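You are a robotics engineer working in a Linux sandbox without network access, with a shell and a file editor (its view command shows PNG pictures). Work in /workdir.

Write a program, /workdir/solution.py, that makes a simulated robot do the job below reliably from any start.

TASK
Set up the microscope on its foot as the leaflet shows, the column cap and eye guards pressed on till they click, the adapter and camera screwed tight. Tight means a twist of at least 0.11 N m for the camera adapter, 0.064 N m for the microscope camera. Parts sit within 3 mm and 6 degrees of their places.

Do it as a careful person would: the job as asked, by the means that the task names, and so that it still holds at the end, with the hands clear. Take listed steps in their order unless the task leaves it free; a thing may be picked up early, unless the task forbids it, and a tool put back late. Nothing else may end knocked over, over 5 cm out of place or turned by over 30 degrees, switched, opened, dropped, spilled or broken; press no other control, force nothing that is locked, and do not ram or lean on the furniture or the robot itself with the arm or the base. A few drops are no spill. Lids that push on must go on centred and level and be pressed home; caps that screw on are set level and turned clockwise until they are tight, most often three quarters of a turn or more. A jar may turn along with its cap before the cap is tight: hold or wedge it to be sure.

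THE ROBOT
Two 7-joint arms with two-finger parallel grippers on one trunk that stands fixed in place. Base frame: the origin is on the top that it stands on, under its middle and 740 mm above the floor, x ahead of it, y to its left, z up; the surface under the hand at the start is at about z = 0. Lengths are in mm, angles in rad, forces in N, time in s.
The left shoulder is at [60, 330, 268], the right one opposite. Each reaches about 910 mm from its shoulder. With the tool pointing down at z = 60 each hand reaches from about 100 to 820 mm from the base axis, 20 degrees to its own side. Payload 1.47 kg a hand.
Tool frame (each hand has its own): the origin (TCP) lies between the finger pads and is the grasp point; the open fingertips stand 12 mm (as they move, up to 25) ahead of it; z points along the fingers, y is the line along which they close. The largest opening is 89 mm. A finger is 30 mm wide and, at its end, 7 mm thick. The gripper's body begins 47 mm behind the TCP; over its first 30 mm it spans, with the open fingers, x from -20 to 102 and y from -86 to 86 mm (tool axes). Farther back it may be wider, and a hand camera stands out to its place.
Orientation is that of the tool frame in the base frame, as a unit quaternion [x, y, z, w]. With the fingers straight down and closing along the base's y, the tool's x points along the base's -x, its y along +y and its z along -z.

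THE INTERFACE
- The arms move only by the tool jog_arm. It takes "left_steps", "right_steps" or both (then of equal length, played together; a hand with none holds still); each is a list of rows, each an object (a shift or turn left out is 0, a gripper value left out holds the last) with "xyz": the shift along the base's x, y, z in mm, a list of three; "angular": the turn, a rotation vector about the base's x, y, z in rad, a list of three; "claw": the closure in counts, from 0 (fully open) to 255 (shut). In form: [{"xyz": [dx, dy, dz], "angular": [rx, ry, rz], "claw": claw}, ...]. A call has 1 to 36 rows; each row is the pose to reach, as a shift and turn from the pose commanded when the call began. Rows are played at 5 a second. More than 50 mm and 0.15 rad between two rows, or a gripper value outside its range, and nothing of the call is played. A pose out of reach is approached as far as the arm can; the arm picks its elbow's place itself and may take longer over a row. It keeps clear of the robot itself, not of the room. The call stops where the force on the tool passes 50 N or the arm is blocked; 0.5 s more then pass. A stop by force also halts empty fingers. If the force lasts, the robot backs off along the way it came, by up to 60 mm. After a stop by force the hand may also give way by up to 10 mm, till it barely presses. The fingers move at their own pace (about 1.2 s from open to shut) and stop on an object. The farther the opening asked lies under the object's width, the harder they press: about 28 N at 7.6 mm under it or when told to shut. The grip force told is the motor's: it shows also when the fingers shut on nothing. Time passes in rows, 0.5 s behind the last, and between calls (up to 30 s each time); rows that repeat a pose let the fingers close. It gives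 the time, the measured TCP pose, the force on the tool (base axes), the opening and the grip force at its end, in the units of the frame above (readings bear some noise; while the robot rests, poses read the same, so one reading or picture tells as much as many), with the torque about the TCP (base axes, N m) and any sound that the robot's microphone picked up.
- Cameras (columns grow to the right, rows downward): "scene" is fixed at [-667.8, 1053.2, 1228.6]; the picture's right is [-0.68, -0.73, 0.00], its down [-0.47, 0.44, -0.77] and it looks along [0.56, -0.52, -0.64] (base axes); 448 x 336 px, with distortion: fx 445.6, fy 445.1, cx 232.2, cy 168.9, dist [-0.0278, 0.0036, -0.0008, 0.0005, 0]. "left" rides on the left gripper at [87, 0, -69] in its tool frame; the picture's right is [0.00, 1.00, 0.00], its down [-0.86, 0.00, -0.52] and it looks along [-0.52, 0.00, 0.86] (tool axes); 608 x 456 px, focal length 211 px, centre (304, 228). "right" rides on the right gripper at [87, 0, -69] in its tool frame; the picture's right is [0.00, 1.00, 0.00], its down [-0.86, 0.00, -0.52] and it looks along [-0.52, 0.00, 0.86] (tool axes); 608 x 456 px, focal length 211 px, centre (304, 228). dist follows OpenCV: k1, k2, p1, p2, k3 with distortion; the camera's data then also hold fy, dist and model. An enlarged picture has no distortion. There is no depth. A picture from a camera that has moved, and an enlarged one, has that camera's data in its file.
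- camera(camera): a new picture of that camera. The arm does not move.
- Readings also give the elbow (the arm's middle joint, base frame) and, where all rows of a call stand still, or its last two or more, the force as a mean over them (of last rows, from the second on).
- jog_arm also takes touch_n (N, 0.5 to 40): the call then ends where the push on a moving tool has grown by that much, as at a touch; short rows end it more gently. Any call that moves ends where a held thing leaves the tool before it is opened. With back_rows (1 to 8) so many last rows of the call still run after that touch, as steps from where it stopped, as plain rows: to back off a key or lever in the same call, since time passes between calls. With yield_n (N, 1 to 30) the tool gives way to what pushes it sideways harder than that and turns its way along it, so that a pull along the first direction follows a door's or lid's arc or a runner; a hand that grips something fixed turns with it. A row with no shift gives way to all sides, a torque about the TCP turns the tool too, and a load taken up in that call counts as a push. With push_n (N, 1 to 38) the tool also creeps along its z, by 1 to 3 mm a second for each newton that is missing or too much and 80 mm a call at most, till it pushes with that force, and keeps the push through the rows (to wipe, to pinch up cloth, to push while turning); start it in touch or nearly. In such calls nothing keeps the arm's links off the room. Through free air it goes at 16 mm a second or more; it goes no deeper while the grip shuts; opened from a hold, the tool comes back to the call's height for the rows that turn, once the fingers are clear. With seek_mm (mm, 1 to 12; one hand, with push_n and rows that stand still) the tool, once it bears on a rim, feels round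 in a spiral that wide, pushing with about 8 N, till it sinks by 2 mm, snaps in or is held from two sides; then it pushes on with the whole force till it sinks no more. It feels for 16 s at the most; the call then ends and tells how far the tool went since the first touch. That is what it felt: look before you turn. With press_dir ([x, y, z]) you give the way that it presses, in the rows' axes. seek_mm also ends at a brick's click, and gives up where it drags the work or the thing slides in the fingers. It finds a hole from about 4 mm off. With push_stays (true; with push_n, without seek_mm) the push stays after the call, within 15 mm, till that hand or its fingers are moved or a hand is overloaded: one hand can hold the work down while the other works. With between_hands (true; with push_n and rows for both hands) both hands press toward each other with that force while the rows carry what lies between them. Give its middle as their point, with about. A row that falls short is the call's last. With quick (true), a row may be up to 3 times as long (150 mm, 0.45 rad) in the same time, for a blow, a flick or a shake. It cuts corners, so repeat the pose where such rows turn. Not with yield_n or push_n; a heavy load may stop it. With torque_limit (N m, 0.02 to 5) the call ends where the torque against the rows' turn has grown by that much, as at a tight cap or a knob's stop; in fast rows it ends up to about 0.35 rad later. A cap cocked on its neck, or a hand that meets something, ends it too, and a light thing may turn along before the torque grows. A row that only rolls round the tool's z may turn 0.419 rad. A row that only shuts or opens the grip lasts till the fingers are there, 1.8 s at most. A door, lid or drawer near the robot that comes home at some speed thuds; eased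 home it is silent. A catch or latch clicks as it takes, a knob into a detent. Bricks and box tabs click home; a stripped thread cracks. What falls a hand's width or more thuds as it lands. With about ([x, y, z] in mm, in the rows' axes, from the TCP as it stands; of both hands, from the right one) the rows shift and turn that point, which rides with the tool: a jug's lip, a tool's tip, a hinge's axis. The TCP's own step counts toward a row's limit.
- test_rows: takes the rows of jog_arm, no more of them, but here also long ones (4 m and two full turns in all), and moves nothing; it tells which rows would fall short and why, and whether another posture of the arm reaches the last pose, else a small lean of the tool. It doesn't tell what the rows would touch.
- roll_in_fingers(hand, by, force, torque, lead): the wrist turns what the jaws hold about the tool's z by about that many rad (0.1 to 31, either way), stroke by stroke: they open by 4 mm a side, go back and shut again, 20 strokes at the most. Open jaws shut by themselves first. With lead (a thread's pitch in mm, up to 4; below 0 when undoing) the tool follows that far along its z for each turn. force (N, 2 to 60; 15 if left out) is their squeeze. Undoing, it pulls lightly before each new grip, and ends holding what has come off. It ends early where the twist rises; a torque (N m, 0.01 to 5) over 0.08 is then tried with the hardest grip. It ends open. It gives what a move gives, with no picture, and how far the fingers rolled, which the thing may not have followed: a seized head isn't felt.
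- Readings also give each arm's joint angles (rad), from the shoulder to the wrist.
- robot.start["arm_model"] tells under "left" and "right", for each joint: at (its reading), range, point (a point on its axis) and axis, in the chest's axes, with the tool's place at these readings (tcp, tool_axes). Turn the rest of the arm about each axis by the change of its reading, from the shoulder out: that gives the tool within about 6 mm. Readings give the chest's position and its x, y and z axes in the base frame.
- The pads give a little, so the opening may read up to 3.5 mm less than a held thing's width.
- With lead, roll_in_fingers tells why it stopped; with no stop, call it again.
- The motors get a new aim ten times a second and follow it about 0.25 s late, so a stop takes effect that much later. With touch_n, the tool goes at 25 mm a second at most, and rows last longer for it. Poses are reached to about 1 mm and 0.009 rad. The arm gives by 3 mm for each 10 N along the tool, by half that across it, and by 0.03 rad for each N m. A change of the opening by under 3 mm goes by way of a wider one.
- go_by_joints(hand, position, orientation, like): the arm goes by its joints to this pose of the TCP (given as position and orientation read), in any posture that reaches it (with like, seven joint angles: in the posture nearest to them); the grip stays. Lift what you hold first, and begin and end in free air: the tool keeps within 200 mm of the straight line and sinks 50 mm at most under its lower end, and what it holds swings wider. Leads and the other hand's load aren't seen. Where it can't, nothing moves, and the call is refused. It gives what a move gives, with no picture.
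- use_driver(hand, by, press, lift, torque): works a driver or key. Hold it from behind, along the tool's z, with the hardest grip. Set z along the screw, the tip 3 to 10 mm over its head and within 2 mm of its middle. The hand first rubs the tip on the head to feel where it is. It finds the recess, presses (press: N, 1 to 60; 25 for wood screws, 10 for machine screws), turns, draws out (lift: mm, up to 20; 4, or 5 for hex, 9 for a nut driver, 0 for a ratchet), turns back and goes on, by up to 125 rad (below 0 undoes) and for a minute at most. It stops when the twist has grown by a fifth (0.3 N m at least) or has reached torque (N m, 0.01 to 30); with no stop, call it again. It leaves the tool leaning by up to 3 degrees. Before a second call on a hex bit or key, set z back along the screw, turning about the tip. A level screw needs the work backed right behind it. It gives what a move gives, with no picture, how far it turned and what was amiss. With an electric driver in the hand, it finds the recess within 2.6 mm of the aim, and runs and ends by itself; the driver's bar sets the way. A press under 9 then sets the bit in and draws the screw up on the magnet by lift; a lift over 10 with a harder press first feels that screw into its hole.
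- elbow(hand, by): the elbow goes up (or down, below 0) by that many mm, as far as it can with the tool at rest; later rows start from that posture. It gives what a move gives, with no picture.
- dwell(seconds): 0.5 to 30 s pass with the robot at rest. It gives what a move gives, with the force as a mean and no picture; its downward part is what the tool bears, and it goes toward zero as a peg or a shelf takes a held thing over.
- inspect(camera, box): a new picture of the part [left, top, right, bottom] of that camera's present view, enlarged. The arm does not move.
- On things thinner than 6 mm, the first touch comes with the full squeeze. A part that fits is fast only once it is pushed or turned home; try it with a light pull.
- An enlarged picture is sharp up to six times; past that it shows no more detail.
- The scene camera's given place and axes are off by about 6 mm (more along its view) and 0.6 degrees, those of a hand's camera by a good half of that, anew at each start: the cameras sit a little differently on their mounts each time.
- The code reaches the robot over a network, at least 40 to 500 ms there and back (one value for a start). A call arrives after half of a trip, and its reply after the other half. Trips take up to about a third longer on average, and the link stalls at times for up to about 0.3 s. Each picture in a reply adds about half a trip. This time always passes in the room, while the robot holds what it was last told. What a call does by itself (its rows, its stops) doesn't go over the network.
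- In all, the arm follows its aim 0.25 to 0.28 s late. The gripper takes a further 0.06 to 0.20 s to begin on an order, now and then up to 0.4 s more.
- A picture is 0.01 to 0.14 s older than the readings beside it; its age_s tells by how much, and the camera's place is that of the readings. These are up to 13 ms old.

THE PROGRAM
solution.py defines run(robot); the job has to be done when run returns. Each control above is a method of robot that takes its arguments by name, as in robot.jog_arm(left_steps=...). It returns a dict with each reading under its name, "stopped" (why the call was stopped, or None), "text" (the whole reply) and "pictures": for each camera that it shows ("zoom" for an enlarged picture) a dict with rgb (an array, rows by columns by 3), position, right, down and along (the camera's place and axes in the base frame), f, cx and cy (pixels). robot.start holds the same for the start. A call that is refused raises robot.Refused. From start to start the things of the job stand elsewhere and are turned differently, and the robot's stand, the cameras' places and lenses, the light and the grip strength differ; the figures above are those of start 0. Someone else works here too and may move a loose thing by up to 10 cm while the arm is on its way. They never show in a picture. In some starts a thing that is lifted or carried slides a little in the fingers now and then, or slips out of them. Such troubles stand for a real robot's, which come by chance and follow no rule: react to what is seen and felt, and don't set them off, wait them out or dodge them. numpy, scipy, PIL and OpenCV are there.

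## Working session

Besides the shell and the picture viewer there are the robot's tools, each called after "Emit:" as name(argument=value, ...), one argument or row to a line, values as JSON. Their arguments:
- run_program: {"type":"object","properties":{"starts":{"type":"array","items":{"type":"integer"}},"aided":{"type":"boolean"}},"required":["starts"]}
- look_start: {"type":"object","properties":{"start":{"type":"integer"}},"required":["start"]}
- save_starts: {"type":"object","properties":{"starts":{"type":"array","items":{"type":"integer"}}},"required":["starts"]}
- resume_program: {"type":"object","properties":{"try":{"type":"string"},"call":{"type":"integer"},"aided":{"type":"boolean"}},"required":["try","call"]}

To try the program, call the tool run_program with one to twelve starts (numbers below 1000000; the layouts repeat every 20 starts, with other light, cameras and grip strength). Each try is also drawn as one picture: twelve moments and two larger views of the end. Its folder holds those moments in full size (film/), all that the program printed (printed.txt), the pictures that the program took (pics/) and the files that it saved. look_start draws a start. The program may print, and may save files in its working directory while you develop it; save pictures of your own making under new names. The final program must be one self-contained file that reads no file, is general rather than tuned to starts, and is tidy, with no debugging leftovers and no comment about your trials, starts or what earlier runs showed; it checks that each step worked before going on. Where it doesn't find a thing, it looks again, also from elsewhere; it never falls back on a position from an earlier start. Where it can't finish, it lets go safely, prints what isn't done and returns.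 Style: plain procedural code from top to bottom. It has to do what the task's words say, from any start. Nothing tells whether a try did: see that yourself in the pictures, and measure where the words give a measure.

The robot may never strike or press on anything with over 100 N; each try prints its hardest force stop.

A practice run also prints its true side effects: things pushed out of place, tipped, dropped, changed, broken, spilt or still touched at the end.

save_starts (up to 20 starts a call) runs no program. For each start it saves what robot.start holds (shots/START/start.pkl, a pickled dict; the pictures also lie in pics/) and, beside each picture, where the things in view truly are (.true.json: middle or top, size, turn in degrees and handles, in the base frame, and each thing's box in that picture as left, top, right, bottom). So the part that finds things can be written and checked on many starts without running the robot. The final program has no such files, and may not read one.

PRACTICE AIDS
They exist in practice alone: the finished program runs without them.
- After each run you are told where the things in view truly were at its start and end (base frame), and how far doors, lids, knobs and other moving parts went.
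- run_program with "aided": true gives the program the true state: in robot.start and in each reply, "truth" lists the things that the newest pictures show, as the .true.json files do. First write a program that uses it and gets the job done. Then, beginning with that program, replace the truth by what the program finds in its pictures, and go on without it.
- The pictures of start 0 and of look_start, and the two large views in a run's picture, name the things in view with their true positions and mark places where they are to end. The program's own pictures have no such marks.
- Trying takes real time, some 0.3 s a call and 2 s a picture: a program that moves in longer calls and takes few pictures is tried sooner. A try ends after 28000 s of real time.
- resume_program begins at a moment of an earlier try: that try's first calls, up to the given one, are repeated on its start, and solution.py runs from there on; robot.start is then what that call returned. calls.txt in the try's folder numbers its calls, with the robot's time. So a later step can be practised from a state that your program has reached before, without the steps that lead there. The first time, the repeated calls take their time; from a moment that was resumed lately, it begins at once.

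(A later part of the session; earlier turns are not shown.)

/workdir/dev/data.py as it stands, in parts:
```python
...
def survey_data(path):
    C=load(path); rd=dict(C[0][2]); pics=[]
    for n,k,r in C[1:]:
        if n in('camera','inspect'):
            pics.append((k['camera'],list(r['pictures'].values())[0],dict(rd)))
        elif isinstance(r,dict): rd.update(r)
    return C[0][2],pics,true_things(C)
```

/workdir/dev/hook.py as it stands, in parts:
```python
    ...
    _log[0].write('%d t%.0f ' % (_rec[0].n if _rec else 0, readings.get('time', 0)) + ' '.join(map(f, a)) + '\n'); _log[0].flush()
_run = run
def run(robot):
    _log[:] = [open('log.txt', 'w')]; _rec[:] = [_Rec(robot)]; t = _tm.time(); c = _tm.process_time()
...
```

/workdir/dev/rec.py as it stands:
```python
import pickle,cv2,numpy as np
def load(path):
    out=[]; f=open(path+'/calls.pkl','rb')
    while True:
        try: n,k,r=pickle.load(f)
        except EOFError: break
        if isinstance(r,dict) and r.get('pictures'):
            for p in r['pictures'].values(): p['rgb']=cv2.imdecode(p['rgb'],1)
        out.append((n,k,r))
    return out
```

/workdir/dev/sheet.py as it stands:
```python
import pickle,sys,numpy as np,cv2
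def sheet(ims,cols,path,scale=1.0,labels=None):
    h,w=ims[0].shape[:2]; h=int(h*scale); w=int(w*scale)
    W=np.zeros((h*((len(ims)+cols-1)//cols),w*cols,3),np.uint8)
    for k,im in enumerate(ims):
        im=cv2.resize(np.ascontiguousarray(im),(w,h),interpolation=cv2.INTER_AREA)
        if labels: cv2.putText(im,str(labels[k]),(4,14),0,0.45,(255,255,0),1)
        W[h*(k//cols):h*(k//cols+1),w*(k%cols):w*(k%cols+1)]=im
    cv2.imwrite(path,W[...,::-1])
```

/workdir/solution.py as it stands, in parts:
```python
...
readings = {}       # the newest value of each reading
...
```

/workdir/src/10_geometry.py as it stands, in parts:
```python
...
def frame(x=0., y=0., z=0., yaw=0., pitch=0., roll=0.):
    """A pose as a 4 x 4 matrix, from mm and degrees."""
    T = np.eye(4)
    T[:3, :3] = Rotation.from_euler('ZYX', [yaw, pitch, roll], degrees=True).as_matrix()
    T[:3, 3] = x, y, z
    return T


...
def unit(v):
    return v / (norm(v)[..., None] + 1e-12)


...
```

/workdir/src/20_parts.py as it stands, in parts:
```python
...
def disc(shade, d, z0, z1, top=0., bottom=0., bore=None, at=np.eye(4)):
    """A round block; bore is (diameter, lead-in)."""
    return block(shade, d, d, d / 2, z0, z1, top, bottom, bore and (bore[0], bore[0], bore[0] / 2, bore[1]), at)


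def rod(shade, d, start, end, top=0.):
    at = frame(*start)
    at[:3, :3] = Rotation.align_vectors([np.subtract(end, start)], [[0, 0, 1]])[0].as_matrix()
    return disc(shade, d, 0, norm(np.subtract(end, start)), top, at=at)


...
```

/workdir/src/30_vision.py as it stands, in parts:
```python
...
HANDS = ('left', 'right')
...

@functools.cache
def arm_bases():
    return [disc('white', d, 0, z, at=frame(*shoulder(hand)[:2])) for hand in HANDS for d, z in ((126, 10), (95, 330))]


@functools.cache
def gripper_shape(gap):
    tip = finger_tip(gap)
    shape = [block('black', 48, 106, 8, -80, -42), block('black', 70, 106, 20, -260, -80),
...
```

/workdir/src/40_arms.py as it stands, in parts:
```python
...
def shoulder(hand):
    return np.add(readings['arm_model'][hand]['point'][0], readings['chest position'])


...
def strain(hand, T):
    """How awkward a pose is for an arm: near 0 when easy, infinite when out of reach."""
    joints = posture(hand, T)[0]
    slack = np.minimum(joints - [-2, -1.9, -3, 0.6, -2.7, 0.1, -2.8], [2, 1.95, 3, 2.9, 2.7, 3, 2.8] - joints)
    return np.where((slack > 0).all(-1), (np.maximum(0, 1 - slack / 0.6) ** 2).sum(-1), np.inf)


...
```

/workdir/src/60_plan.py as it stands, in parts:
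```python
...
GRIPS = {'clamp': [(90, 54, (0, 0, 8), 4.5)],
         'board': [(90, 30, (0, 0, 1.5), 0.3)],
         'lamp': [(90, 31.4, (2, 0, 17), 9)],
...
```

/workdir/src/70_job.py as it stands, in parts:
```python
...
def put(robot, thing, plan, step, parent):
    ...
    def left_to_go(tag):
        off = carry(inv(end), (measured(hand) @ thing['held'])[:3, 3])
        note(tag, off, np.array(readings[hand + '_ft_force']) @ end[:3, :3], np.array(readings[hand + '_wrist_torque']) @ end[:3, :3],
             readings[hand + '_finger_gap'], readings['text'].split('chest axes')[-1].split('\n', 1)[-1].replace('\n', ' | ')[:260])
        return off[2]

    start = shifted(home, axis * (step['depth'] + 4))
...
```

```bash
cd /workdir && cat > /tmp/p.py <<'E'
import sys; sys.path.insert(0,'dev')
from data import *
st,pics,tr=survey_data('runs/011_start22')
ims=[p['rgb'] for h,p,rd in pics]
im=np.vstack([np.hstack([ims[0],ims[1]]),np.hstack([ims[2],ims[5]])])
cv2.imwrite('v/a.png',im[...,::-1])
E
python /tmp/p.py
```

```text
(no output)
```

View /workdir/v/a.png

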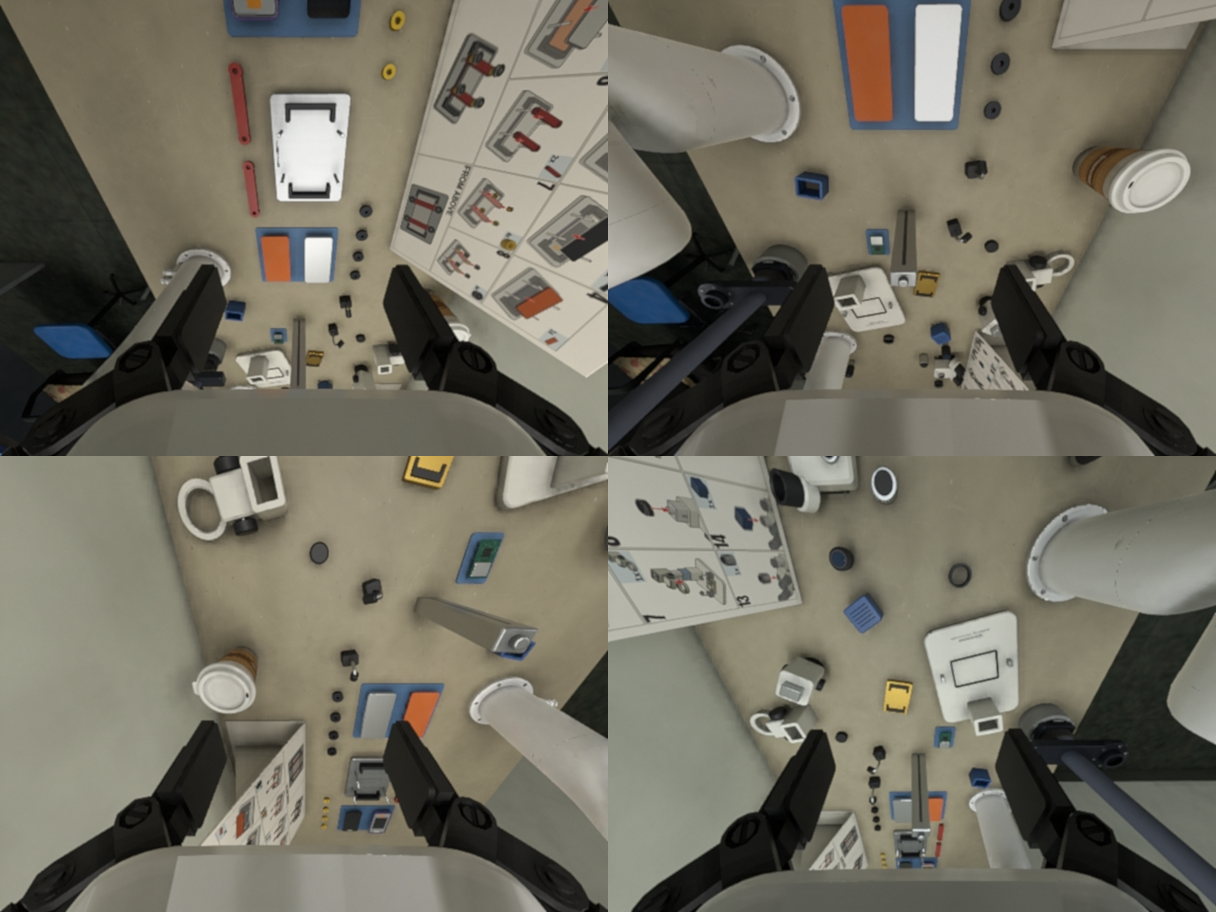

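```bash
cd /workdir && cat > /tmp/p.py <<'E'
import sys; sys.path.insert(0,'dev')
from data import *
st,pics,tr=survey_data('runs/011_start22')
def ray(p,u,v): 
    d=np.array(p['right'])*(u-p['cx'])/p['f']+np.array(p['down'])*(v-p['cy'])/p['f']+np.array(p['along']); return np.array(p['position']),unit(d)
def tri(rs):
    A=sum(np.eye(3)-np.outer(d,d) for o,d in rs); b=sum((np.eye(3)-np.outer(d,d))@o for o,d in rs); return np.linalg.solve(A,b).round()
a,b=pics[1][1],pics[5][1]
print(tri([ray(a,170,265),ray(b,439,269)]),tri([ray(a,104,297),ray(b,507,296)]),tri([ray(a,154,300),ray(b,462,299)]))
for p,uv in((a,(5,420)),(b,(603,428))):
    o,d=ray(p,*uv); print((o-d*o[1]/d[1]).round())
s=st['pictures']['scene']; cv2.imwrite('v/a.png',cv2.resize(s['rgb'][:220,230:,::-1],None,fx=4,fy=4,interpolation=cv2.INTER_CUBIC))
for uv in((310,172),(345,158),(398,50),(385,10)):
    o,d=ray(pickle.load(open('shots/0/start.pkl','rb'))['pictures']['scene'],*uv); print((o-d*o[1]/d[1]).round())
E
python /tmp/p.py
```

```text
[-13.   3.  14.] [-98.  -4. 100.] [  0.  -7. 107.]
[-63.   0. 290.]
[-54.   0. 294.]
[ 53.   0. 172.]
[-76.   0. 313.]
[-162.    0.  722.]
[-101.    0.  810.]
```

View /workdir/v/a.png

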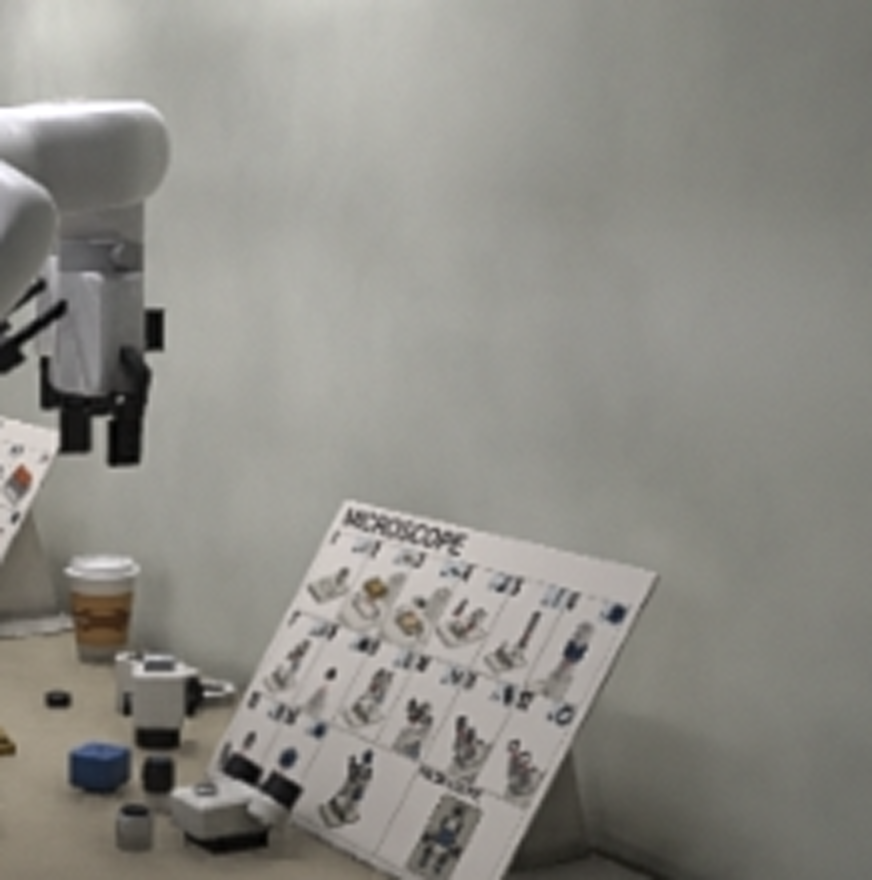

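```bash
cd /workdir && python - <<'E'
s=open('src/30_vision.py').read()
old=s[s.index("def arm_bases():"):s.index("@functools.cache\ndef gripper_shape")]
s=s.replace(old,'''def arm_bases():
    """The arms' pedestals and the post between them."""
    pedestals = [disc('white', d, 0, z, at=frame(*shoulder(hand)[:2])) for hand in HANDS for d, z in ((126, 10), (95, 330))]
    return pedestals + [disc('black', 100, 0, 110, at=frame(-10)), rod('black', 60, (0, 0, 100), (-165, 0, 730))]


''')
open('src/30_vision.py','w').write(s)
s=open('src/40_arms.py').read()
s=s.replace("[2, 1.95, 3, 2.9, 2.7, 3, 2.8]","[2.2, 1.95, 3, 3.26, 2.7, 3, 2.9]").replace("[-2, -1.9, -3, 0.6, -2.7, 0.1, -2.8]","[-2.2, -1.9, -3, 0.55, -2.7, 0.1, -2.9]")
open('src/40_arms.py','w').write(s)
E
(python dev/s6.py 0 10 > /tmp/a.txt 2>&1 & python dev/s6.py 10 20 > /tmp/b.txt 2>&1; wait; cat /tmp/a.txt /tmp/b.txt)
```

```text
0 [370. 150.] -90 cla0.8l0 boa2.9l0 lam0.3r0 lam0.5l0 col0.3l0 sle0.8l0 bra0.5l0 cap0.2l0 zoo0.1r0 hea0.2r0 eye0.2l0 eye0.2r0 gua0.2r0 gua0.9l0 ada0.1l0 cam? 11s
1 [367.  47.] -97 cla0.4r0 boa2.1r0 lam0.4l0 lam3.6l15 col0.1l0 sle0.8l0 bra0.4l0 cap0.2l0 zoo0.1r0 hea0.1l0 eye0.1l0 eye0.2l0 gua0.1l0 gua0.3r0 ada0.9r0 cam? 17s
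2 [ 177. -130.] 15 cla0.4l0 boa? lam0.4l0 lam0.5l0 col0.1l0 sle1.8r15 bra0.1l0 cap0.1r0 zoo0.1l0 hea0.3r0 eye0.3r0 eye3.3r30 gua0.2r0 gua2.0r15 ada0.5r0 cam0.1l0 12s
3 [297. 194.] -88 cla9.7l15 boa3.1l0 lam1.0l0 lam0.7l0 col0.1l0 sle0.8r0 bra0.5l0 cap0.5l0 zoo0.1r0 hea0.1l0 eye0.2l0 eye0.6l0 gua0.2l0 gua0.6l0 ada0.1l0 cam? 9s
4 [ 367. -138.] -93 cla0.5r0 boa2.2r0 lam0.4l0 lam0.5r0 col0.1l0 sle0.8l0 bra0.1r0 cap0.2l0 zoo0.1l0 hea0.3r0 eye0.3r0 eye2.1r15 gua0.3r0 gua0.5l0 ada0.1l0 cam? 10s
5 [ 402. -344.] -92 cla1.9l15 boa2.5r0 lam0.4l0 lam0.6r0 col0.1r0 sle1.1r0 bra0.3r0 cap0.1r0 zoo0.1r0 hea0.2r0 eye0.5r0 eye0.9r0 gua0.7r0 gua1.9l15 ada0.6r0 cam? 9s
6 [349. -97.] -89 cla0.5r0 boa2.2r0 lam0.4r0 lam0.5l0 col0.9l0 sle0.8l0 bra0.4r0 cap0.1r0 zoo0.2r0 hea0.2l0 eye0.1l0 eye0.3l0 gua0.1l0 gua0.8r0 ada0.2l0 cam? 11s
7 [373. -38.] -90 cla0.5r0 boa2.2r0 lam0.4l0 lam0.8l0 col0.1l0 sle0.8l0 bra0.1l0 cap0.2r0 zoo0.1l0 hea0.2r0 eye0.1l0 eye? gua0.3r0 gua1.7l15 ada0.5r0 cam0.3r0 12s
8 [ 380. -237.] -79 cla0.4l0 boa2.3l0 lam0.3l0 lam1.9l15 col0.1r0 sle0.8r0 bra0.2r0 cap0.1r0 zoo0.3r0 heaXXX eye0.6r0 eye0.8r0 gua0.2l0 gua0.4r0 ada0.5l0 cam? 11s
9 [392.  20.] -89 cla2.1r15 boa2.1r0 lam0.3r0 lam0.4r0 col0.1l0 sle0.8l0 bra0.1r0 cap0.2l0 zoo0.1l0 hea0.1l0 eye0.2r0 eye0.5r0 gua0.1l0 gua0.3l0 ada0.1l0 cam? 9s
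10 [293.  67.] -88 cla0.6l0 boa2.2r0 lam0.6l0 lam0.5l0 col0.1l0 sle0.8l0 bra1.4r0 cap0.5l0 zoo0.1l0 hea0.2r0 eye0.1l0 eye1.6r15 gua0.1l0 gua? ada? cam0.4r0 8s
11 [ 263. -260.] 94 cla0.4l0 boa3.0r0 lam0.3l0 lam0.4l0 col0.1l0 sle1.3r0 bra1.5r0 cap0.1l0 zoo2.0r15 hea0.3r0 eye0.1r0 eye0.2r0 gua0.2r0 gua0.2r0 ada0.2r0 cam? 11s
12 [388. -45.] 17 cla0.6r0 boaXXX lam0.4r0 lam0.5l0 col0.1l0 sle1.0l0 bra0.7l0 cap0.1r0 zoo0.1l0 hea0.3r0 eye0.2r0 eye0.7r0 gua0.4r0 gua0.9r0 ada1.7l15 cam? 11s
13 [359. 103.] -87 cla1.0l0 boa? lam0.6l0 lam? col0.8l0 sle2.0l15 bra0.2r0 cap0.1l0 zoo0.4l0 hea0.1l0 eye0.1l0 eye0.2l0 gua0.2r0 gua1.0r0 ada0.2r0 cam0.3r0 12s
14 [ 375. -137.] -92 cla0.4l0 boa2.2r0 lam0.4r0 lam0.5l0 col0.1r0 sle0.8r0 bra0.1r0 cap0.1r0 zoo0.2r0 hea0.2r0 eye0.4r0 eye1.9r15 gua0.1l0 gua0.2r0 ada0.1l0 cam? 10s
15 [ 370. -250.] -90 cla0.6r0 boa2.2l0 lam0.4l0 lam0.6r0 col0.5r0 sle0.8r0 bra0.3r0 cap0.1r0 zoo1.6l15 hea0.2r0 eye0.5r0 eye0.5r0 gua0.4r0 gua1.3r0 ada0.7r0 cam? 8s
16 [ 290. -292.] 97 cla1.0r0 boa2.8r0 lam0.7r0 lam0.6l0 col0.2l0 sle1.2r0 bra0.3l0 cap0.2l0 zoo0.5r0 hea0.3r0 eye0.1r0 eye2.5r15 gua2.2r15 gua2.2r15 ada0.2r0 cam? 13s
17 [367.  87.] -89 cla0.4r0 boa2.1r0 lam0.5l0 lam0.6l0 col0.1l0 sle0.8r0 bra0.1l0 cap? zoo0.1l0 hea0.1l0 eye0.1l0 eye0.2r0 gua0.1l0 gua0.1l0 ada0.7r0 cam0.2r0 12s
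18 [375.   9.] -91 cla0.4r0 boa2.1r0 lam0.5l0 lam0.4l0 col0.1l0 sle0.8r0 bra0.1l0 cap0.2l0 zoo0.1l0 hea0.1l0 eye0.1l0 eye0.2r0 gua0.4r0 gua0.9r0 ada0.1l0 cam? 8s
19 [425.   6.] -170 cla0.5l0 boa2.1r0 lam0.3r0 lam0.5l0 col0.1r0 sle0.8l0 bra4.0l0 cap0.4l0 zoo? hea0.2r0 eye0.1l0 eye0.2l0 gua0.1l0 gua0.2l0 ada0.1l0 cam0.2r0 12s
```

```bash
cd /workdir && python - <<'E'
import sys; sys.path.insert(0,'dev')
from rec import load
C=load('runs/012_start4'); print(C[-1][2]['text']); print(list(C[-1][2]))
E
python - <<'E'
s=open('/workdir/src/60_plan.py').read()
s=s.replace("(0, 0, 1.5), 0.3)","(0, 0, 1.5), -0.7)")
open('/workdir/src/60_plan.py','w').write(s)
s=open('/workdir/src/70_job.py').read()
s=s.replace("""readings['text'].split('chest axes')[-1].split('\\n', 1)[-1].replace('\\n', ' | ')[:260])""","said())")
open('/workdir/src/70_job.py','w').write(s)
s=open('/workdir/dev/hook.py').read()
s=s.replace("_run = run\n","""def said():
    return ' | '.join(l for l in readings['text'].split('\\n') if not l.startswith(('time', 'left', 'right', 'chest')))[:300]
_run = run
""")
open('/workdir/dev/hook.py','w').write(s)
E
cd /workdir; cat src/*.py dev/hook.py > solution.py
```

```text
time: 26.5
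left_position: [219.8, 328.9, 149.4]
left_orientation: [1.0, -0.002, 0.002, 0.001]
left_ft_force: [-0.2, 0.3, -0.8]
left_wrist_torque: [-0.03, -0.06, 0.01]
left_finger_gap: 88.7
left_grasp_force: 0.1
left_joint angles: [0.01, -1.299, -0.003, 3.096, -0.003, 1.342, 0.007]
left_elbow: [-209.9, 330.9, 396.1]
right_position: [239.7, -620.4, 338.9]
right_orientation: [-0.706, 0.708, -0.002, -0.001]
right_ft_force: [0.5, 0.5, 0.6]
right_wrist_torque: [-0.01, -0.02, -0.01]
right_finger_gap: 88.9
right_grasp_force: 0.0
right_joint angles: [-0.239, -0.585, -0.567, 2.157, -0.304, 1.494, 0.867]
right_elbow: [-69.1, -325.5, 534.2]
left joints allow a turn about the tool's z of: [2.618, -2.793]
chest position: [-0.1, 0.1, 268.0]
chest axes: [[1.0, 0.0, 0.0], [0.0, 1.0, 0.0], [0.0, 0.0, 1.0]]
['stopped', 'text', 'time', 'left_position', 'left_orientation', 'left_ft_force', 'left_wrist_torque', 'left_finger_gap', 'left_grasp_force', 'left_joint angles', 'left_elbow', 'right_position', 'right_orientation', 'right_ft_force', 'right_wrist_torque', 'right_finger_gap', 'right_grasp_force', 'right_joint angles', 'right_elbow', "left joints allow a turn about the tool's z of", 'chest position', 'chest axes', 'pictures']
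```

Emit:
run_program(
  starts=[0,7,17,18],
  aided=true,
)

```text
start 0: the program ran to its end; ended at 467 s after 187 calls; force stops 0; side effects: none; picture: runs/013_start0/film.png
truly, at the start (base frame, mm): microscope foot middle [370.0, 150.0, 39.0], turned -90.0 degrees; board clamp middle [391.0, 311.0, 8.0], turned -48.0 degrees; practice board middle [272.0, 405.0, 14.0], turned -90.0 degrees; spot lamp middle [237.0, 310.0, 34.0], turned 9.0 degrees; spot lamp middle [472.0, 434.0, 34.0], turned 157.0 degrees; microscope column middle [628.0, 376.0, 97.0], turned 4.0 degrees; spacer sleeve middle [379.0, 538.0, 18.0], turned -127.0 degrees; focus bracket middle [575.0, 251.0, 32.0], turned 100.0 degrees; zoom body middle [153.0, 190.0, 48.0], turned 173.0 degrees; prism head middle [443.0, -68.0, 35.0], turned 63.0 degrees; microscope eyepiece middle [225.0, 5.0, 25.0], turned -176.0 degrees; microscope eyepiece middle [452.0, -213.0, 25.0], turned 121.0 degrees; column cap middle [509.0, 363.0, 7.0], turned -41.0 degrees; eye guard middle [175.0, 74.0, 7.0], turned 180.0 degrees; eye guard middle [134.0, -257.0, 7.0], turned -137.0 degrees; camera adapter middle [341.0, -53.0, 18.0], turned -91.0 degrees
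truly, at the end (base frame, mm): microscope foot middle [370.0, 150.0, 39.0], turned -90.0 degrees; board clamp middle [383.0, 147.0, 30.0], turned -88.0 degrees; practice board middle [384.0, 148.0, 36.0], turned 92.0 degrees; spot lamp middle [386.0, 94.0, 52.0], turned 90.0 degrees; spot lamp middle [385.0, 207.0, 52.0], turned -90.0 degrees; microscope column middle [313.0, 151.0, 115.0], turned 90.0 degrees; spacer sleeve middle [296.0, 151.0, 39.0], turned -90.0 degrees; focus bracket middle [360.0, 151.0, 77.0], turned 90.0 degrees; zoom body middle [153.0, 190.0, 48.0], turned 173.0 degrees; prism head middle [443.0, -68.0, 35.0], turned 63.0 degrees; microscope eyepiece middle [225.0, 5.0, 25.0], turned -176.0 degrees; microscope eyepiece middle [452.0, -213.0, 25.0], turned 121.0 degrees; column cap middle [142.0, 129.0, 7.0], turned -102.0 degrees; eye guard middle [175.0, 74.0, 7.0], turned 180.0 degrees; eye guard middle [134.0, -257.0, 7.0], turned -137.0 degrees; camera adapter middle [341.0, -53.0, 18.0], turned -91.0 degrees

start 7: the program ran to its end; ended at 411 s after 172 calls; force stops 0; side effects: none; picture: runs/013_start7/film.png
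truly, at the start (base frame, mm): microscope foot middle [373.0, -38.0, 39.0], turned -90.0 degrees; board clamp middle [229.0, 111.0, 8.0], turned 61.0 degrees; practice board middle [272.0, 205.0, 14.0], turned -90.0 degrees; spot lamp middle [575.0, 189.0, 34.0], turned -172.0 degrees; spot lamp middle [331.0, 360.0, 34.0], turned 54.0 degrees; microscope column middle [638.0, 250.0, 97.0], turned -51.0 degrees; spacer sleeve middle [503.0, 120.0, 18.0], turned -36.0 degrees; focus bracket middle [635.0, 60.0, 32.0], turned 26.0 degrees; zoom body middle [177.0, -5.0, 48.0], turned 77.0 degrees; prism head middle [444.0, -216.0, 35.0], turned -116.0 degrees; microscope eyepiece middle [203.0, -139.0, 25.0], turned -116.0 degrees; column cap middle [136.0, 129.0, 7.0], turned -174.0 degrees; eye guard middle [169.0, -394.0, 7.0], turned 83.0 degrees; eye guard middle [429.0, -464.0, 7.0], turned 119.0 degrees; camera adapter middle [284.0, -159.0, 18.0], turned 160.0 degrees; microscope camera middle [379.0, -392.0, 20.0], turned -131.0 degrees
truly, at the end (base frame, mm): microscope foot middle [373.0, -38.0, 39.0], turned -90.0 degrees; board clamp middle [359.0, -38.0, 26.0], turned 90.0 degrees; practice board middle [365.0, -36.0, 34.0], turned -90.0 degrees; spot lamp middle [358.0, 19.0, 52.0], turned -90.0 degrees; spot lamp middle [358.0, -95.0, 52.0], turned 90.0 degrees; microscope column middle [453.0, -38.0, 115.0], turned -90.0 degrees; spacer sleeve middle [453.0, -37.0, 96.0], turned -90.0 degrees; focus bracket middle [399.0, -37.0, 146.0], turned -90.0 degrees; zoom body middle [177.0, -5.0, 48.0], turned 77.0 degrees; prism head middle [444.0, -216.0, 35.0], turned -116.0 degrees; microscope eyepiece middle [68.0, -211.0, 25.0], turned -93.0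 degrees; microscope eyepiece middle [203.0, -139.0, 25.0], turned -116.0 degrees; column cap middle [136.0, 129.0, 7.0], turned -174.0 degrees; eye guard middle [169.0, -394.0, 7.0], turned 83.0 degrees; eye guard middle [429.0, -464.0, 7.0], turned 119.0 degrees; camera adapter middle [284.0, -159.0, 18.0], turned 160.0 degrees

start 17: the program ran to its end; ended at 445 s after 181 calls; force stops 0; side effects: none; picture: runs/013_start17/film.png
truly, at the start (base frame, mm): microscope foot middle [367.0, 87.0, 39.0], turned -89.0 degrees; board clamp middle [591.0, 63.0, 8.0], turned 175.0 degrees; practice board middle [272.0, 305.0, 14.0], turned -90.0 degrees; spot lamp middle [481.0, 298.0, 34.0], turned 175.0 degrees; spot lamp middle [364.0, 364.0, 34.0], turned 156.0 degrees; microscope column middle [514.0, 478.0, 97.0], turned -23.0 degrees; spacer sleeve middle [371.0, 279.0, 18.0], turned 7.0 degrees; focus bracket middle [609.0, 234.0, 32.0], turned 159.0 degrees; zoom body middle [175.0, -81.0, 48.0], turned -44.0 degrees; prism head middle [466.0, -165.0, 35.0], turned 85.0 degrees; microscope eyepiece middle [170.0, 97.0, 25.0], turned 68.0 degrees; microscope eyepiece middle [314.0, -229.0, 25.0], turned 101.0 degrees; eye guard middle [131.0, -214.0, 7.0], turned -113.0 degrees; eye guard middle [363.0, -111.0, 7.0], turned 88.0 degrees; camera adapter middle [298.0, -381.0, 18.0], turned -108.0 degrees; microscope camera middle [482.0, -322.0, 20.0], turned 143.0 degrees
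truly, at the end (base frame, mm): microscope foot middle [367.0, 87.0, 39.0], turned -89.0 degrees; board clamp middle [352.0, 87.0, 26.0], turned -90.0 degrees; practice board middle [355.0, 87.0, 33.0], turned -90.0 degrees; spot lamp middle [352.0, 144.0, 52.0], turned -89.0 degrees; spot lamp middle [353.0, 30.0, 52.0], turned 91.0 degrees; microscope column middle [447.0, 88.0, 115.0], turned -89.0 degrees; spacer sleeve middle [447.0, 88.0, 96.0], turned 91.0 degrees; focus bracket middle [393.0, 87.0, 146.0], turned -89.0 degrees; zoom body middle [175.0, -81.0, 48.0], turned -44.0 degrees; prism head middle [466.0, -165.0, 35.0], turned 85.0 degrees; microscope eyepiece middle [170.0, 97.0, 25.0], turned 68.0 degrees; microscope eyepiece middle [314.0, -229.0, 25.0], turned 101.0 degrees; column cap middle [122.0, 217.0, 7.0], turned -49.0 degrees; eye guard middle [131.0, -214.0, 7.0], turned -113.0 degrees; eye guard middle [363.0, -111.0, 7.0], turned 88.0 degrees; camera adapter middle [298.0, -381.0, 18.0], turned -108.0 degrees

start 18: the program ran to its end; ended at 359 s after 138 calls; force stops 0; side effects: none; picture: runs/013_start18/film.png
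truly, at the start (base frame, mm): microscope foot middle [375.0, 9.0, 39.0], turned -91.0 degrees; board clamp middle [530.0, 146.0, 8.0], turned 12.0 degrees; practice board middle [272.0, 205.0, 14.0], turned -90.0 degrees; spot lamp middle [455.0, 394.0, 34.0], turned 119.0 degrees; spot lamp middle [463.0, 248.0, 34.0], turned 32.0 degrees; microscope column middle [371.0, 302.0, 97.0], turned 176.0 degrees; spacer sleeve middle [202.0, 288.0, 18.0], turned -16.0 degrees; focus bracket middle [593.0, 2.0, 32.0], turned -18.0 degrees; zoom body middle [155.0, -153.0, 48.0], turned 162.0 degrees; prism head middle [422.0, -163.0, 35.0], turned -73.0 degrees; microscope eyepiece middle [352.0, -277.0, 25.0], turned 160.0 degrees; microscope eyepiece middle [448.0, -499.0, 25.0], turned 54.0 degrees; column cap middle [470.0, 330.0, 7.0], turned -107.0 degrees; eye guard middle [215.0, -479.0, 7.0], turned -147.0 degrees; eye guard middle [386.0, -360.0, 7.0], turned 11.0 degrees; camera adapter middle [174.0, -272.0, 18.0], turned -80.0 degrees
truly, at the end (base frame, mm): microscope foot middle [375.0, 9.0, 39.0], turned -91.0 degrees; board clamp middle [361.0, 9.0, 26.0], turned 89.0 degrees; practice board middle [364.0, 9.0, 33.0], turned -91.0 degrees; spot lamp middle [360.0, -48.0, 52.0], turned 89.0 degrees; spot lamp middle [361.0, 65.0, 52.0], turned -91.0 degrees; microscope column middle [455.0, 8.0, 115.0], turned 89.0 degrees; spacer sleeve middle [202.0, 288.0, 18.0], turned -16.0 degrees; focus bracket middle [593.0, 2.0, 32.0], turned -18.0 degrees; zoom body middle [155.0, -153.0, 48.0], turned 162.0 degrees; prism head middle [422.0, -163.0, 35.0], turned -73.0 degrees; microscope eyepiece middle [352.0, -277.0, 25.0], turned 160.0 degrees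; microscope eyepiece middle [448.0, -499.0, 25.0], turned 54.0 degrees; column cap middle [470.0, 330.0, 7.0], turned -107.0 degrees; eye guard middle [215.0, -479.0, 7.0], turned -147.0 degrees; eye guard middle [386.0, -360.0, 7.0], turned 11.0 degrees; camera adapter middle [174.0, -272.0, 18.0], turned -80.0 degrees
```

```bash
cd /workdir; cut -c1-330 runs/013_start17/log.txt
```

```text
24 t66 travel right [387.4, 86.9, 215.0][180.0, 0.0, 180.0] True None [0.38, 0.33, -2.4] [0.53, 0.23, 0.41, 1.82, -0.1, 1.11, -2.16]
28 t74 travel right [347.4, 86.9, 215.0][-0.0, 0.0, 180.0] True None [1.18, -1.17, -0.2] [0.75, 0.13, 0.22, 1.92, -0.03, 1.09, 0.99]
31 t80 travel right [367.4, 66.9, 215.0][90.0, 0.0, 180.0] True None [-0.02, -0.47, 0.8] [0.62, 0.12, 0.3, 1.94, -0.04, 1.09, -0.63]
38 t99 travel left [384.7, 96.9, 215.0][-150.0, 0.0, -180.0] True None [1.56, 1.33, 0.7] [0.59, -0.21, 0.03, 2.3, 0.0, 1.05, -2.0]
42 t107 travel left [350.1, 76.9, 215.0][30.0, 0.0, 180.0] True None [-0.8, 0.53, 0.5] [0.31, -0.29, 0.38, 2.36, 0.12, 1.06, 1.14]
46 t114 travel left [367.4, 106.9, 215.0][-90.0, 0.0, 180.0] True None [-1.02, -0.07, 0.7] [0.54, -0.29, 0.08, 2.37, 0.03, 1.06, -0.96]
48 t115 calibrated [367.3, 86.8, 0.0][-89.3, -0.0, -0.0] 0.94 ([-2.2, -0.1, -0.9][-0.3, -0.1, 0.1] [-3.1, -0.4, 0.0][-0.2, 0.1, -0.2])
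48 t115 [-50.0, 735.0, -545.0, 995.0] ((foot [367.3, 86.8, 0.0][-89.3, -0.0, -0.0] None) (camera [482.6, -320.9, -0.0][53.3, 0.0, -0.0] (1.2 0.71)) (clamp [590.2, 63.4, -0.0][-4.8, 0.0, 0.0] (1.19 0.72)) (cap [121.6, 216.4, 0.0][2.1, -0.0, -0.0] (1.19 0.66)) (bracket [589.4, 184.7, -0.0][158.7, -0.0, -0.0] (1.16 0.71)) (zoom [17
48 t115 PLAN clamp 0.74 right [0.0, -0.0, 26.3][-0.0, 0.0, 180.0]
52 t161 travel right [590.2, 63.4, 101.3][-4.8, 0.0, -180.0] True None [0.33, -0.15, -0.87] [0.54, 0.8, 0.15, 1.26, -0.12, 1.1, 0.78]
54 t162 seen clamp [590.6, 62.7, -0.0][-4.8, 0.0, -0.0] 0.97 (0.79 0.0)
55 t166 down [-0.73, -0.91, 0.33]
56 t168 gripped 54.0 27.7 [-0.3, -0.2, 0.4]
58 t174 travel right [352.4, 86.6, 58.3][90.7, 0.0, -180.0] True None [3.05, 1.18, 0.91] [0.48, 0.43, 0.49, 2.06, -0.3, 0.72, -0.42]
60 t175 held [0.8, -0.1, 0.4][-0.3, -0.0, -0.1] 0.95
60 t175 parent foot [0.5, 0.4, 0.1][0.1, 0.2, 0.0] 0.91
61 t177 aligned [0.52, -1.36, 6.38] [-0.41, -0.4, -1.4] [0.02, -0.01, 0.01] 54.0 
62 t179 touch [0.37, -0.39, -0.12] [1.31, 0.48, -1.4] [0.02, -0.01, 0.03] 54.0 stopped in row 7 (right hand): the force on the tool changed by as much as was asked; the commanded pose now lies on the row's line, as far along as the tool got
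63 t182 push [0.67, -0.59, -0.22] [-5.95, 3.88, 11.5] [0.09, 0.09, 0.06] 54.0 
64 t183 open [0.57, -0.49, -0.12] [0.41, 0.49, 0.8] [0.01, -0.03, 0.02] 63.4 
66 t185 placed clamp [-1.1, 0.4, 0.6][-0.2, 0.7, -0.0] 0.94
66 t185 PLAN board 3.0 right [-0.0, 0.0, 23.7][180.0, 0.0, 180.0]
67 t189 travel right [272.0, 304.6, 110.7][91.4, -0.0, -180.0] True None [-2.5, -1.9, -5.11] [0.96, 0.87, 0.48, 1.2, -0.39, 1.16, -0.16]
69 t190 seen board [271.9, 305.0, 12.0][-89.7, 0.0, -0.0] 0.97 (0.41 1.14)
70 t194 down [0.55, -0.88, -4.71]
71 t195 gripped 30.1 28.1 [-0.4, 0.2, -0.3]
73 t199 travel right [352.4, 86.6, 68.7][90.7, 0.0, -180.0] True None [1.65, 2.98, -5.52] [0.49, 0.42, 0.49, 2.06, -0.3, 0.73, -0.42]
75 t200 held [0.5, -0.1, -4.1][-0.2, 0.2, 0.0] 0.97
75 t200 parent clamp [-0.5, 0.5, 0.3][-0.2, 0.0, 0.0] 0.96
76 t202 aligned [-1.38, 1.39, 4.92] [3.28, -1.64, 9.1] [-0.09, -0.11, 0.08] 30.1 
77 t203 touch [-0.75, 0.39, 5.02] [-0.5, 0.11, 1.1] [0.02, -0.0, -0.03] 30.1 stopped in row 4 (right hand): the force on the tool changed by as much as was asked; the commanded pose now lies on the row's line, as far along as the tool got
78 t206 push [-0.82, 0.11, 5.02] [-1.08, 1.91, 3.4] [-0.02, -0.02, -0.02] 30.1 
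79 t222 seek [-0.24, 2.82, 4.72] [-0.76, 3.31, 4.0] [-0.0, -0.01, -0.01] 30.1 the right tool went since the first touch: [2.6, -0.5, 0.0]
80 t224 open [0.18, 2.53, 4.52] [-0.3, 0.2, 0.1] [-0.02, 0.03, 0.0] 39.6 
82 t226 placed board [0.4, -0.1, 0.2][-1.1, 0.0, 2.3] 0.7
82 t226 PLAN lamp 0.51 left [2.0, 0.0, 33.3][180.0, 0.0, 180.0]
86 t243 travel left [485.7, 298.4, 108.3][-7.1, -0.0, -180.0] True None [-0.39, 1.89, 0.86] [0.1, 0.04, -0.04, 2.37, 0.0, 0.74, -0.05]
88 t244 seen lamp [487.6, 297.6, 0.0][175.3, 0.0, -0.0] 0.93 (0.59 2.38)
89 t248 down [1.67, 0.36, 0.16]
90 t250 gripped 31.5 28.0 [-0.3, -0.4, -0.3]
92 t256 travel left [351.6, 148.6, 76.6][90.7, 0.0, -180.0] True None [1.15, 2.68, 1.56] [0.23, -0.15, 0.32, 2.69, 0.09, 0.59, 2.06]
94 t256 held [-1.0, 0.3, -0.4][0.0, -0.8, 0.0] 0.92
94 t256 parent foot [-0.2, 0.6, 0.2][0.1, 0.1, 0.0] 0.96
95 t258 aligned [-0.68, 0.85, 18.51] [0.09, -0.8, 0.6] [-0.0, 0.0, -0.04] 31.5 
96 t260 touch [-0.28, 1.24, 12.11] [0.1, -0.2, 0.2] [-0.03, -0.02, 0.01] 31.5 stopped in row 7 (left hand): the force on the tool changed by as much as was asked; the commanded pose now lies on the row's line, as far along as the tool got
97 t262 push [0.16, 0.79, 0.4] [0.33, -5.51, 13.6] [-0.18, -0.09, -0.01] 31.5 
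98 t264 open [0.2, 0.65, 0.3] [0.31, 0.6, 0.7] [-0.01, 0.0, -0.01] 41.5 
100 t266 placed lamp [-0.5, 1.0, 1.0][-0.0, -0.4, -0.0] 0.94
100 t266 PLAN lamp 0.63 left [2.0, 0.0, 33.3][180.0, 0.0, 180.0]
101 t272 travel left [368.1, 361.5, 108.3][-25.9, 0.0, 180.0] True None [0.05, -0.58, -3.15] [0.28, -0.37, -0.41, 2.77, -0.21, 0.71, -0.4]
103 t272 seen lamp [369.7, 361.1, 0.0][156.3, 0.0, -0.0] 0.93 (0.54 2.14)
104 t277 down [-0.38, 2.3, -5.75]
105 t278 gripped 31.6 27.6 [-0.1, -0.2, -0.5]
107 t284 travel left [353.2, 24.6, 76.6][-89.3, -0.0, 180.0] True None [-1.26, 1.67, -5.54] [0.83, 0.11, -0.03, 2.42, 0.02, 0.6, -0.76]
109 t284 held [3.8, 0.3, -6.1][0.1, -5.6, -0.1] 0.91
109 t284 parent foot [0.3, -0.2, 0.2][-0.0, 0.0, 0.0] 0.91
110 t286 aligned [0.65, 0.45, 12.07] [2.9, 0.26, 3.8] [0.04, -0.11, -0.01] 31.6 
111 t289 touch [0.52, 0.23, 2.58] [-4.1, 0.15, -2.8] [0.02, -0.01, -0.03] 31.6 stopped in row 10 (left hand): the force on the tool changed by as much as was asked; the commanded pose now lies on the row's line, as far along as the tool got
112 t291 push [0.52, -0.06, 0.91] [2.49, 6.77, 15.4] [0.18, -0.21, -0.07] 31.6 
113 t293 open [0.56, 0.09, 0.91] [-0.51, -0.79, -0.4] [-0.03, 0.0, -0.02] 41.6 
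115 t295 placed lamp [-0.4, 0.4, 1.0][0.2, -0.0, 0.0] 0.92
115 t295 PLAN column 0.1 left [0.0, -0.0, 170.6][-0.0, 0.0, 180.0]
116 t300 travel left [513.8, 479.4, 215.6][-24.4, 0.0, 180.0] True None [-2.28, -1.94, -4.88] [0.16, 0.04, -0.48, 2.05, 0.03, 1.05, -0.76]
118 t301 seen column [512.7, 477.9, -0.0][-23.1, 0.0, 0.0] 0.85 (1.86 1.33)
119 t304 touched None [-1.27, 0.76, -7.88]
120 t305 PLAN column 0.1 left [0.0, -0.0, 170.6][-0.0, 0.0, 180.0]
121 t307 travel left [512.7, 477.9, 215.6][-23.1, 0.0, -180.0] True None [2.13, 2.56, 2.52] [0.14, 0.04, -0.47, 2.02, 0.02, 1.08, -0.74]
123 t308 seen column [512.8, 478.0, 0.0][-23.0, 0.0, 0.0] 0.92 (0.13 0.07)
124 t311 down [1.72, 1.71, 1.62]
125 t313 gripped 25.9 28.1 [-0.4, 0.2, 0.2]
127 t319 travel left [447.4, 87.9, 260.6][-89.3, -0.0, 180.0] True None [3.61, 1.54, 2.44] [0.54, -0.06, 0.02, 2.0, -0.0, 1.19, -1.0]
129 t320 held [-1.4, 0.1, 1.1][-0.0, 0.6, -0.5] 0.92
129 t320 parent foot [0.3, -0.3, 0.1][0.0, -0.0, 0.0] 0.78
130 t322 aligned [-1.3, 1.91, 66.94] [-0.5, 0.01, -2.9] [0.03, -0.0, -0.03] 25.9 
131 t325 touch [-0.38, 0.17, 56.74] [0.19, -0.7, -2.0] [-0.09, -0.01, -0.01] 25.9 stopped in row 10 (left hand): the force on the tool changed by as much as was asked; the commanded pose now lies on the row's line, as far along as the tool got
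132 t327 push [0.08, -0.35, 20.26] [-0.66, -4.49, 4.9] [-0.46, 0.09, 0.11] 25.9 
133 t330 seek [0.58, 0.43, 0.34] [-0.11, -0.6, -2.3] [-0.09, 0.03, 0.03] 25.9 the left tool went since the first touch: [-1.9, 1.2, -19.8] | stopped in row 4 (left hand): it sank and bears again, or is held from two sides; the commanded pose is now the measured one
134 t331 open [0.78, 0.43, 0.44] [-0.8, -0.19, -0.3] [0.02, -0.02, -0.04] 35.7 
136 t333 placed column [-0.5, 0.3, 0.8][-0.1, -0.0, 0.1] 0.95
136 t333 PLAN sleeve 0.82 right [0.0, -0.0, 49.0][-0.0, 0.0, 180.0]
140 t350 travel right [370.8, 279.5, 124.0][8.0, -0.0, 180.0] True None [-2.62, 2.3, -1.16] [0.84, 0.96, 0.5, 0.99, -0.42, 1.29, 1.12]
142 t351 seen sleeve [370.7, 279.1, 0.0][7.6, 0.0, -0.0] 0.98 (0.41 0.37)
143 t355 down [-1.81, 1.5, -1.96]
144 t357 gripped 36.7 27.9 [0.3, -1.1, 0.3]
147 t364 travel right [447.4, 87.9, 272.9][90.7, 0.0, -180.0] True None [-1.69, 3.44, -1.74] [0.19, 0.44, 0.83, 1.48, -0.33, 1.36, -0.57]
149 t365 held [1.7, -0.1, -1.8][-0.1, -0.1, 0.0] 0.97
149 t365 parent column [0.9, 0.4, 0.1][0.0, 0.0, 0.0] 0.8
150 t367 aligned [2.4, 1.32, 135.84] [0.01, 0.5, -1.3] [0.0, 0.01, 0.02] 36.7 
152 t373 touch [0.26, 0.69, 46.53] [-2.13, -2.07, 0.6] [-0.16, 0.08, -0.01] 36.7 
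153 t374 open [1.84, 1.24, 46.34] [-0.7, -0.19, -0.5] [0.01, -0.01, -0.03] 47.1 
155 t376 placed sleeve [0.4, 0.3, 0.1][0.8, -0.2, 0.2] 0.96
155 t376 PLAN bracket 0.12 left [0.0, -47.0, 26.8][90.0, 0.0, 180.0]
159 t394 travel left [606.4, 228.5, 101.8][-111.3, 0.0, 180.0] True None [1.55, -0.42, -1.01] [0.3, 0.44, -0.13, 1.84, 0.07, 0.87, -1.8]
161 t395 seen bracket [589.5, 183.0, -0.0][159.5, 0.0, -0.0] 0.8 (1.68 0.75)
162 t399 down [-0.27, 0.34, 0.3]
163 t401 gripped 75.8 27.3 [1.2, -1.2, 0.1]
166 t409 travel left [400.4, 87.2, 250.8][0.7, 0.0, 180.0] True None [-0.79, 2.75, 0.9] [0.6, -0.19, 0.01, 2.18, 0.0, 1.16, 0.62]
168 t410 held [-0.2, 0.2, 0.7][-0.1, -0.0, 0.0] 0.98
168 t410 parent column [0.1, -0.2, -0.1][-0.8, 0.0, -0.1] 0.94
169 t411 aligned [-1.53, -1.18, 101.18] [-0.39, 1.01, -3.5] [-0.06, 0.01, 0.01] 75.8 
171 t418 touch [-0.21, -0.15, -0.14] [-0.59, 0.41, -0.6] [0.03, 0.02, -0.01] 75.8 
172 t420 push [-0.01, -0.2, -0.25] [-1.56, -4.38, 11.7] [-0.04, 0.09, 0.05] 75.8 
173 t423 open [-0.11, -0.56, -0.14] [-0.9, 0.11, 0.1] [0.02, 0.01, 0.0] 85.5 
175 t424 placed bracket [-0.4, -0.5, 1.3][0.1, 0.4, 0.2] 0.76
175 t424 PLAN cap 0.12 right [-0.0, -0.0, 27.4][-90.0, 0.0, 180.0]
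178 t438 travel right [121.6, 216.4, 102.4][77.1, 0.0, 180.0] False None [19.92, -7.37, 236.49] [0.57, 0.43, 1.13, 1.41, -0.39, 1.54, 0.37]
178 t438 PLAN cap 0.12 right [-0.0, -0.0, 27.4][-90.0, 0.0, 180.0]
180 t443 travel right [121.6, 216.4, 102.4][77.1, 0.0, 180.0] False None [16.92, -6.57, 236.09] [0.58, 0.43, 1.13, 1.41, -0.39, 1.54, 0.38]
180 t443 PLAN cap 0.12 right [-0.0, -0.0, 27.4][-90.0, 0.0, 180.0]
181 t445 travel right [121.6, 216.4, 102.4][77.1, 0.0, 180.0] False None [16.92, -6.57, 236.19] [0.58, 0.43, 1.13, 1.41, -0.39, 1.54, 0.38]
181 t445 END real 790 cpu 118
```

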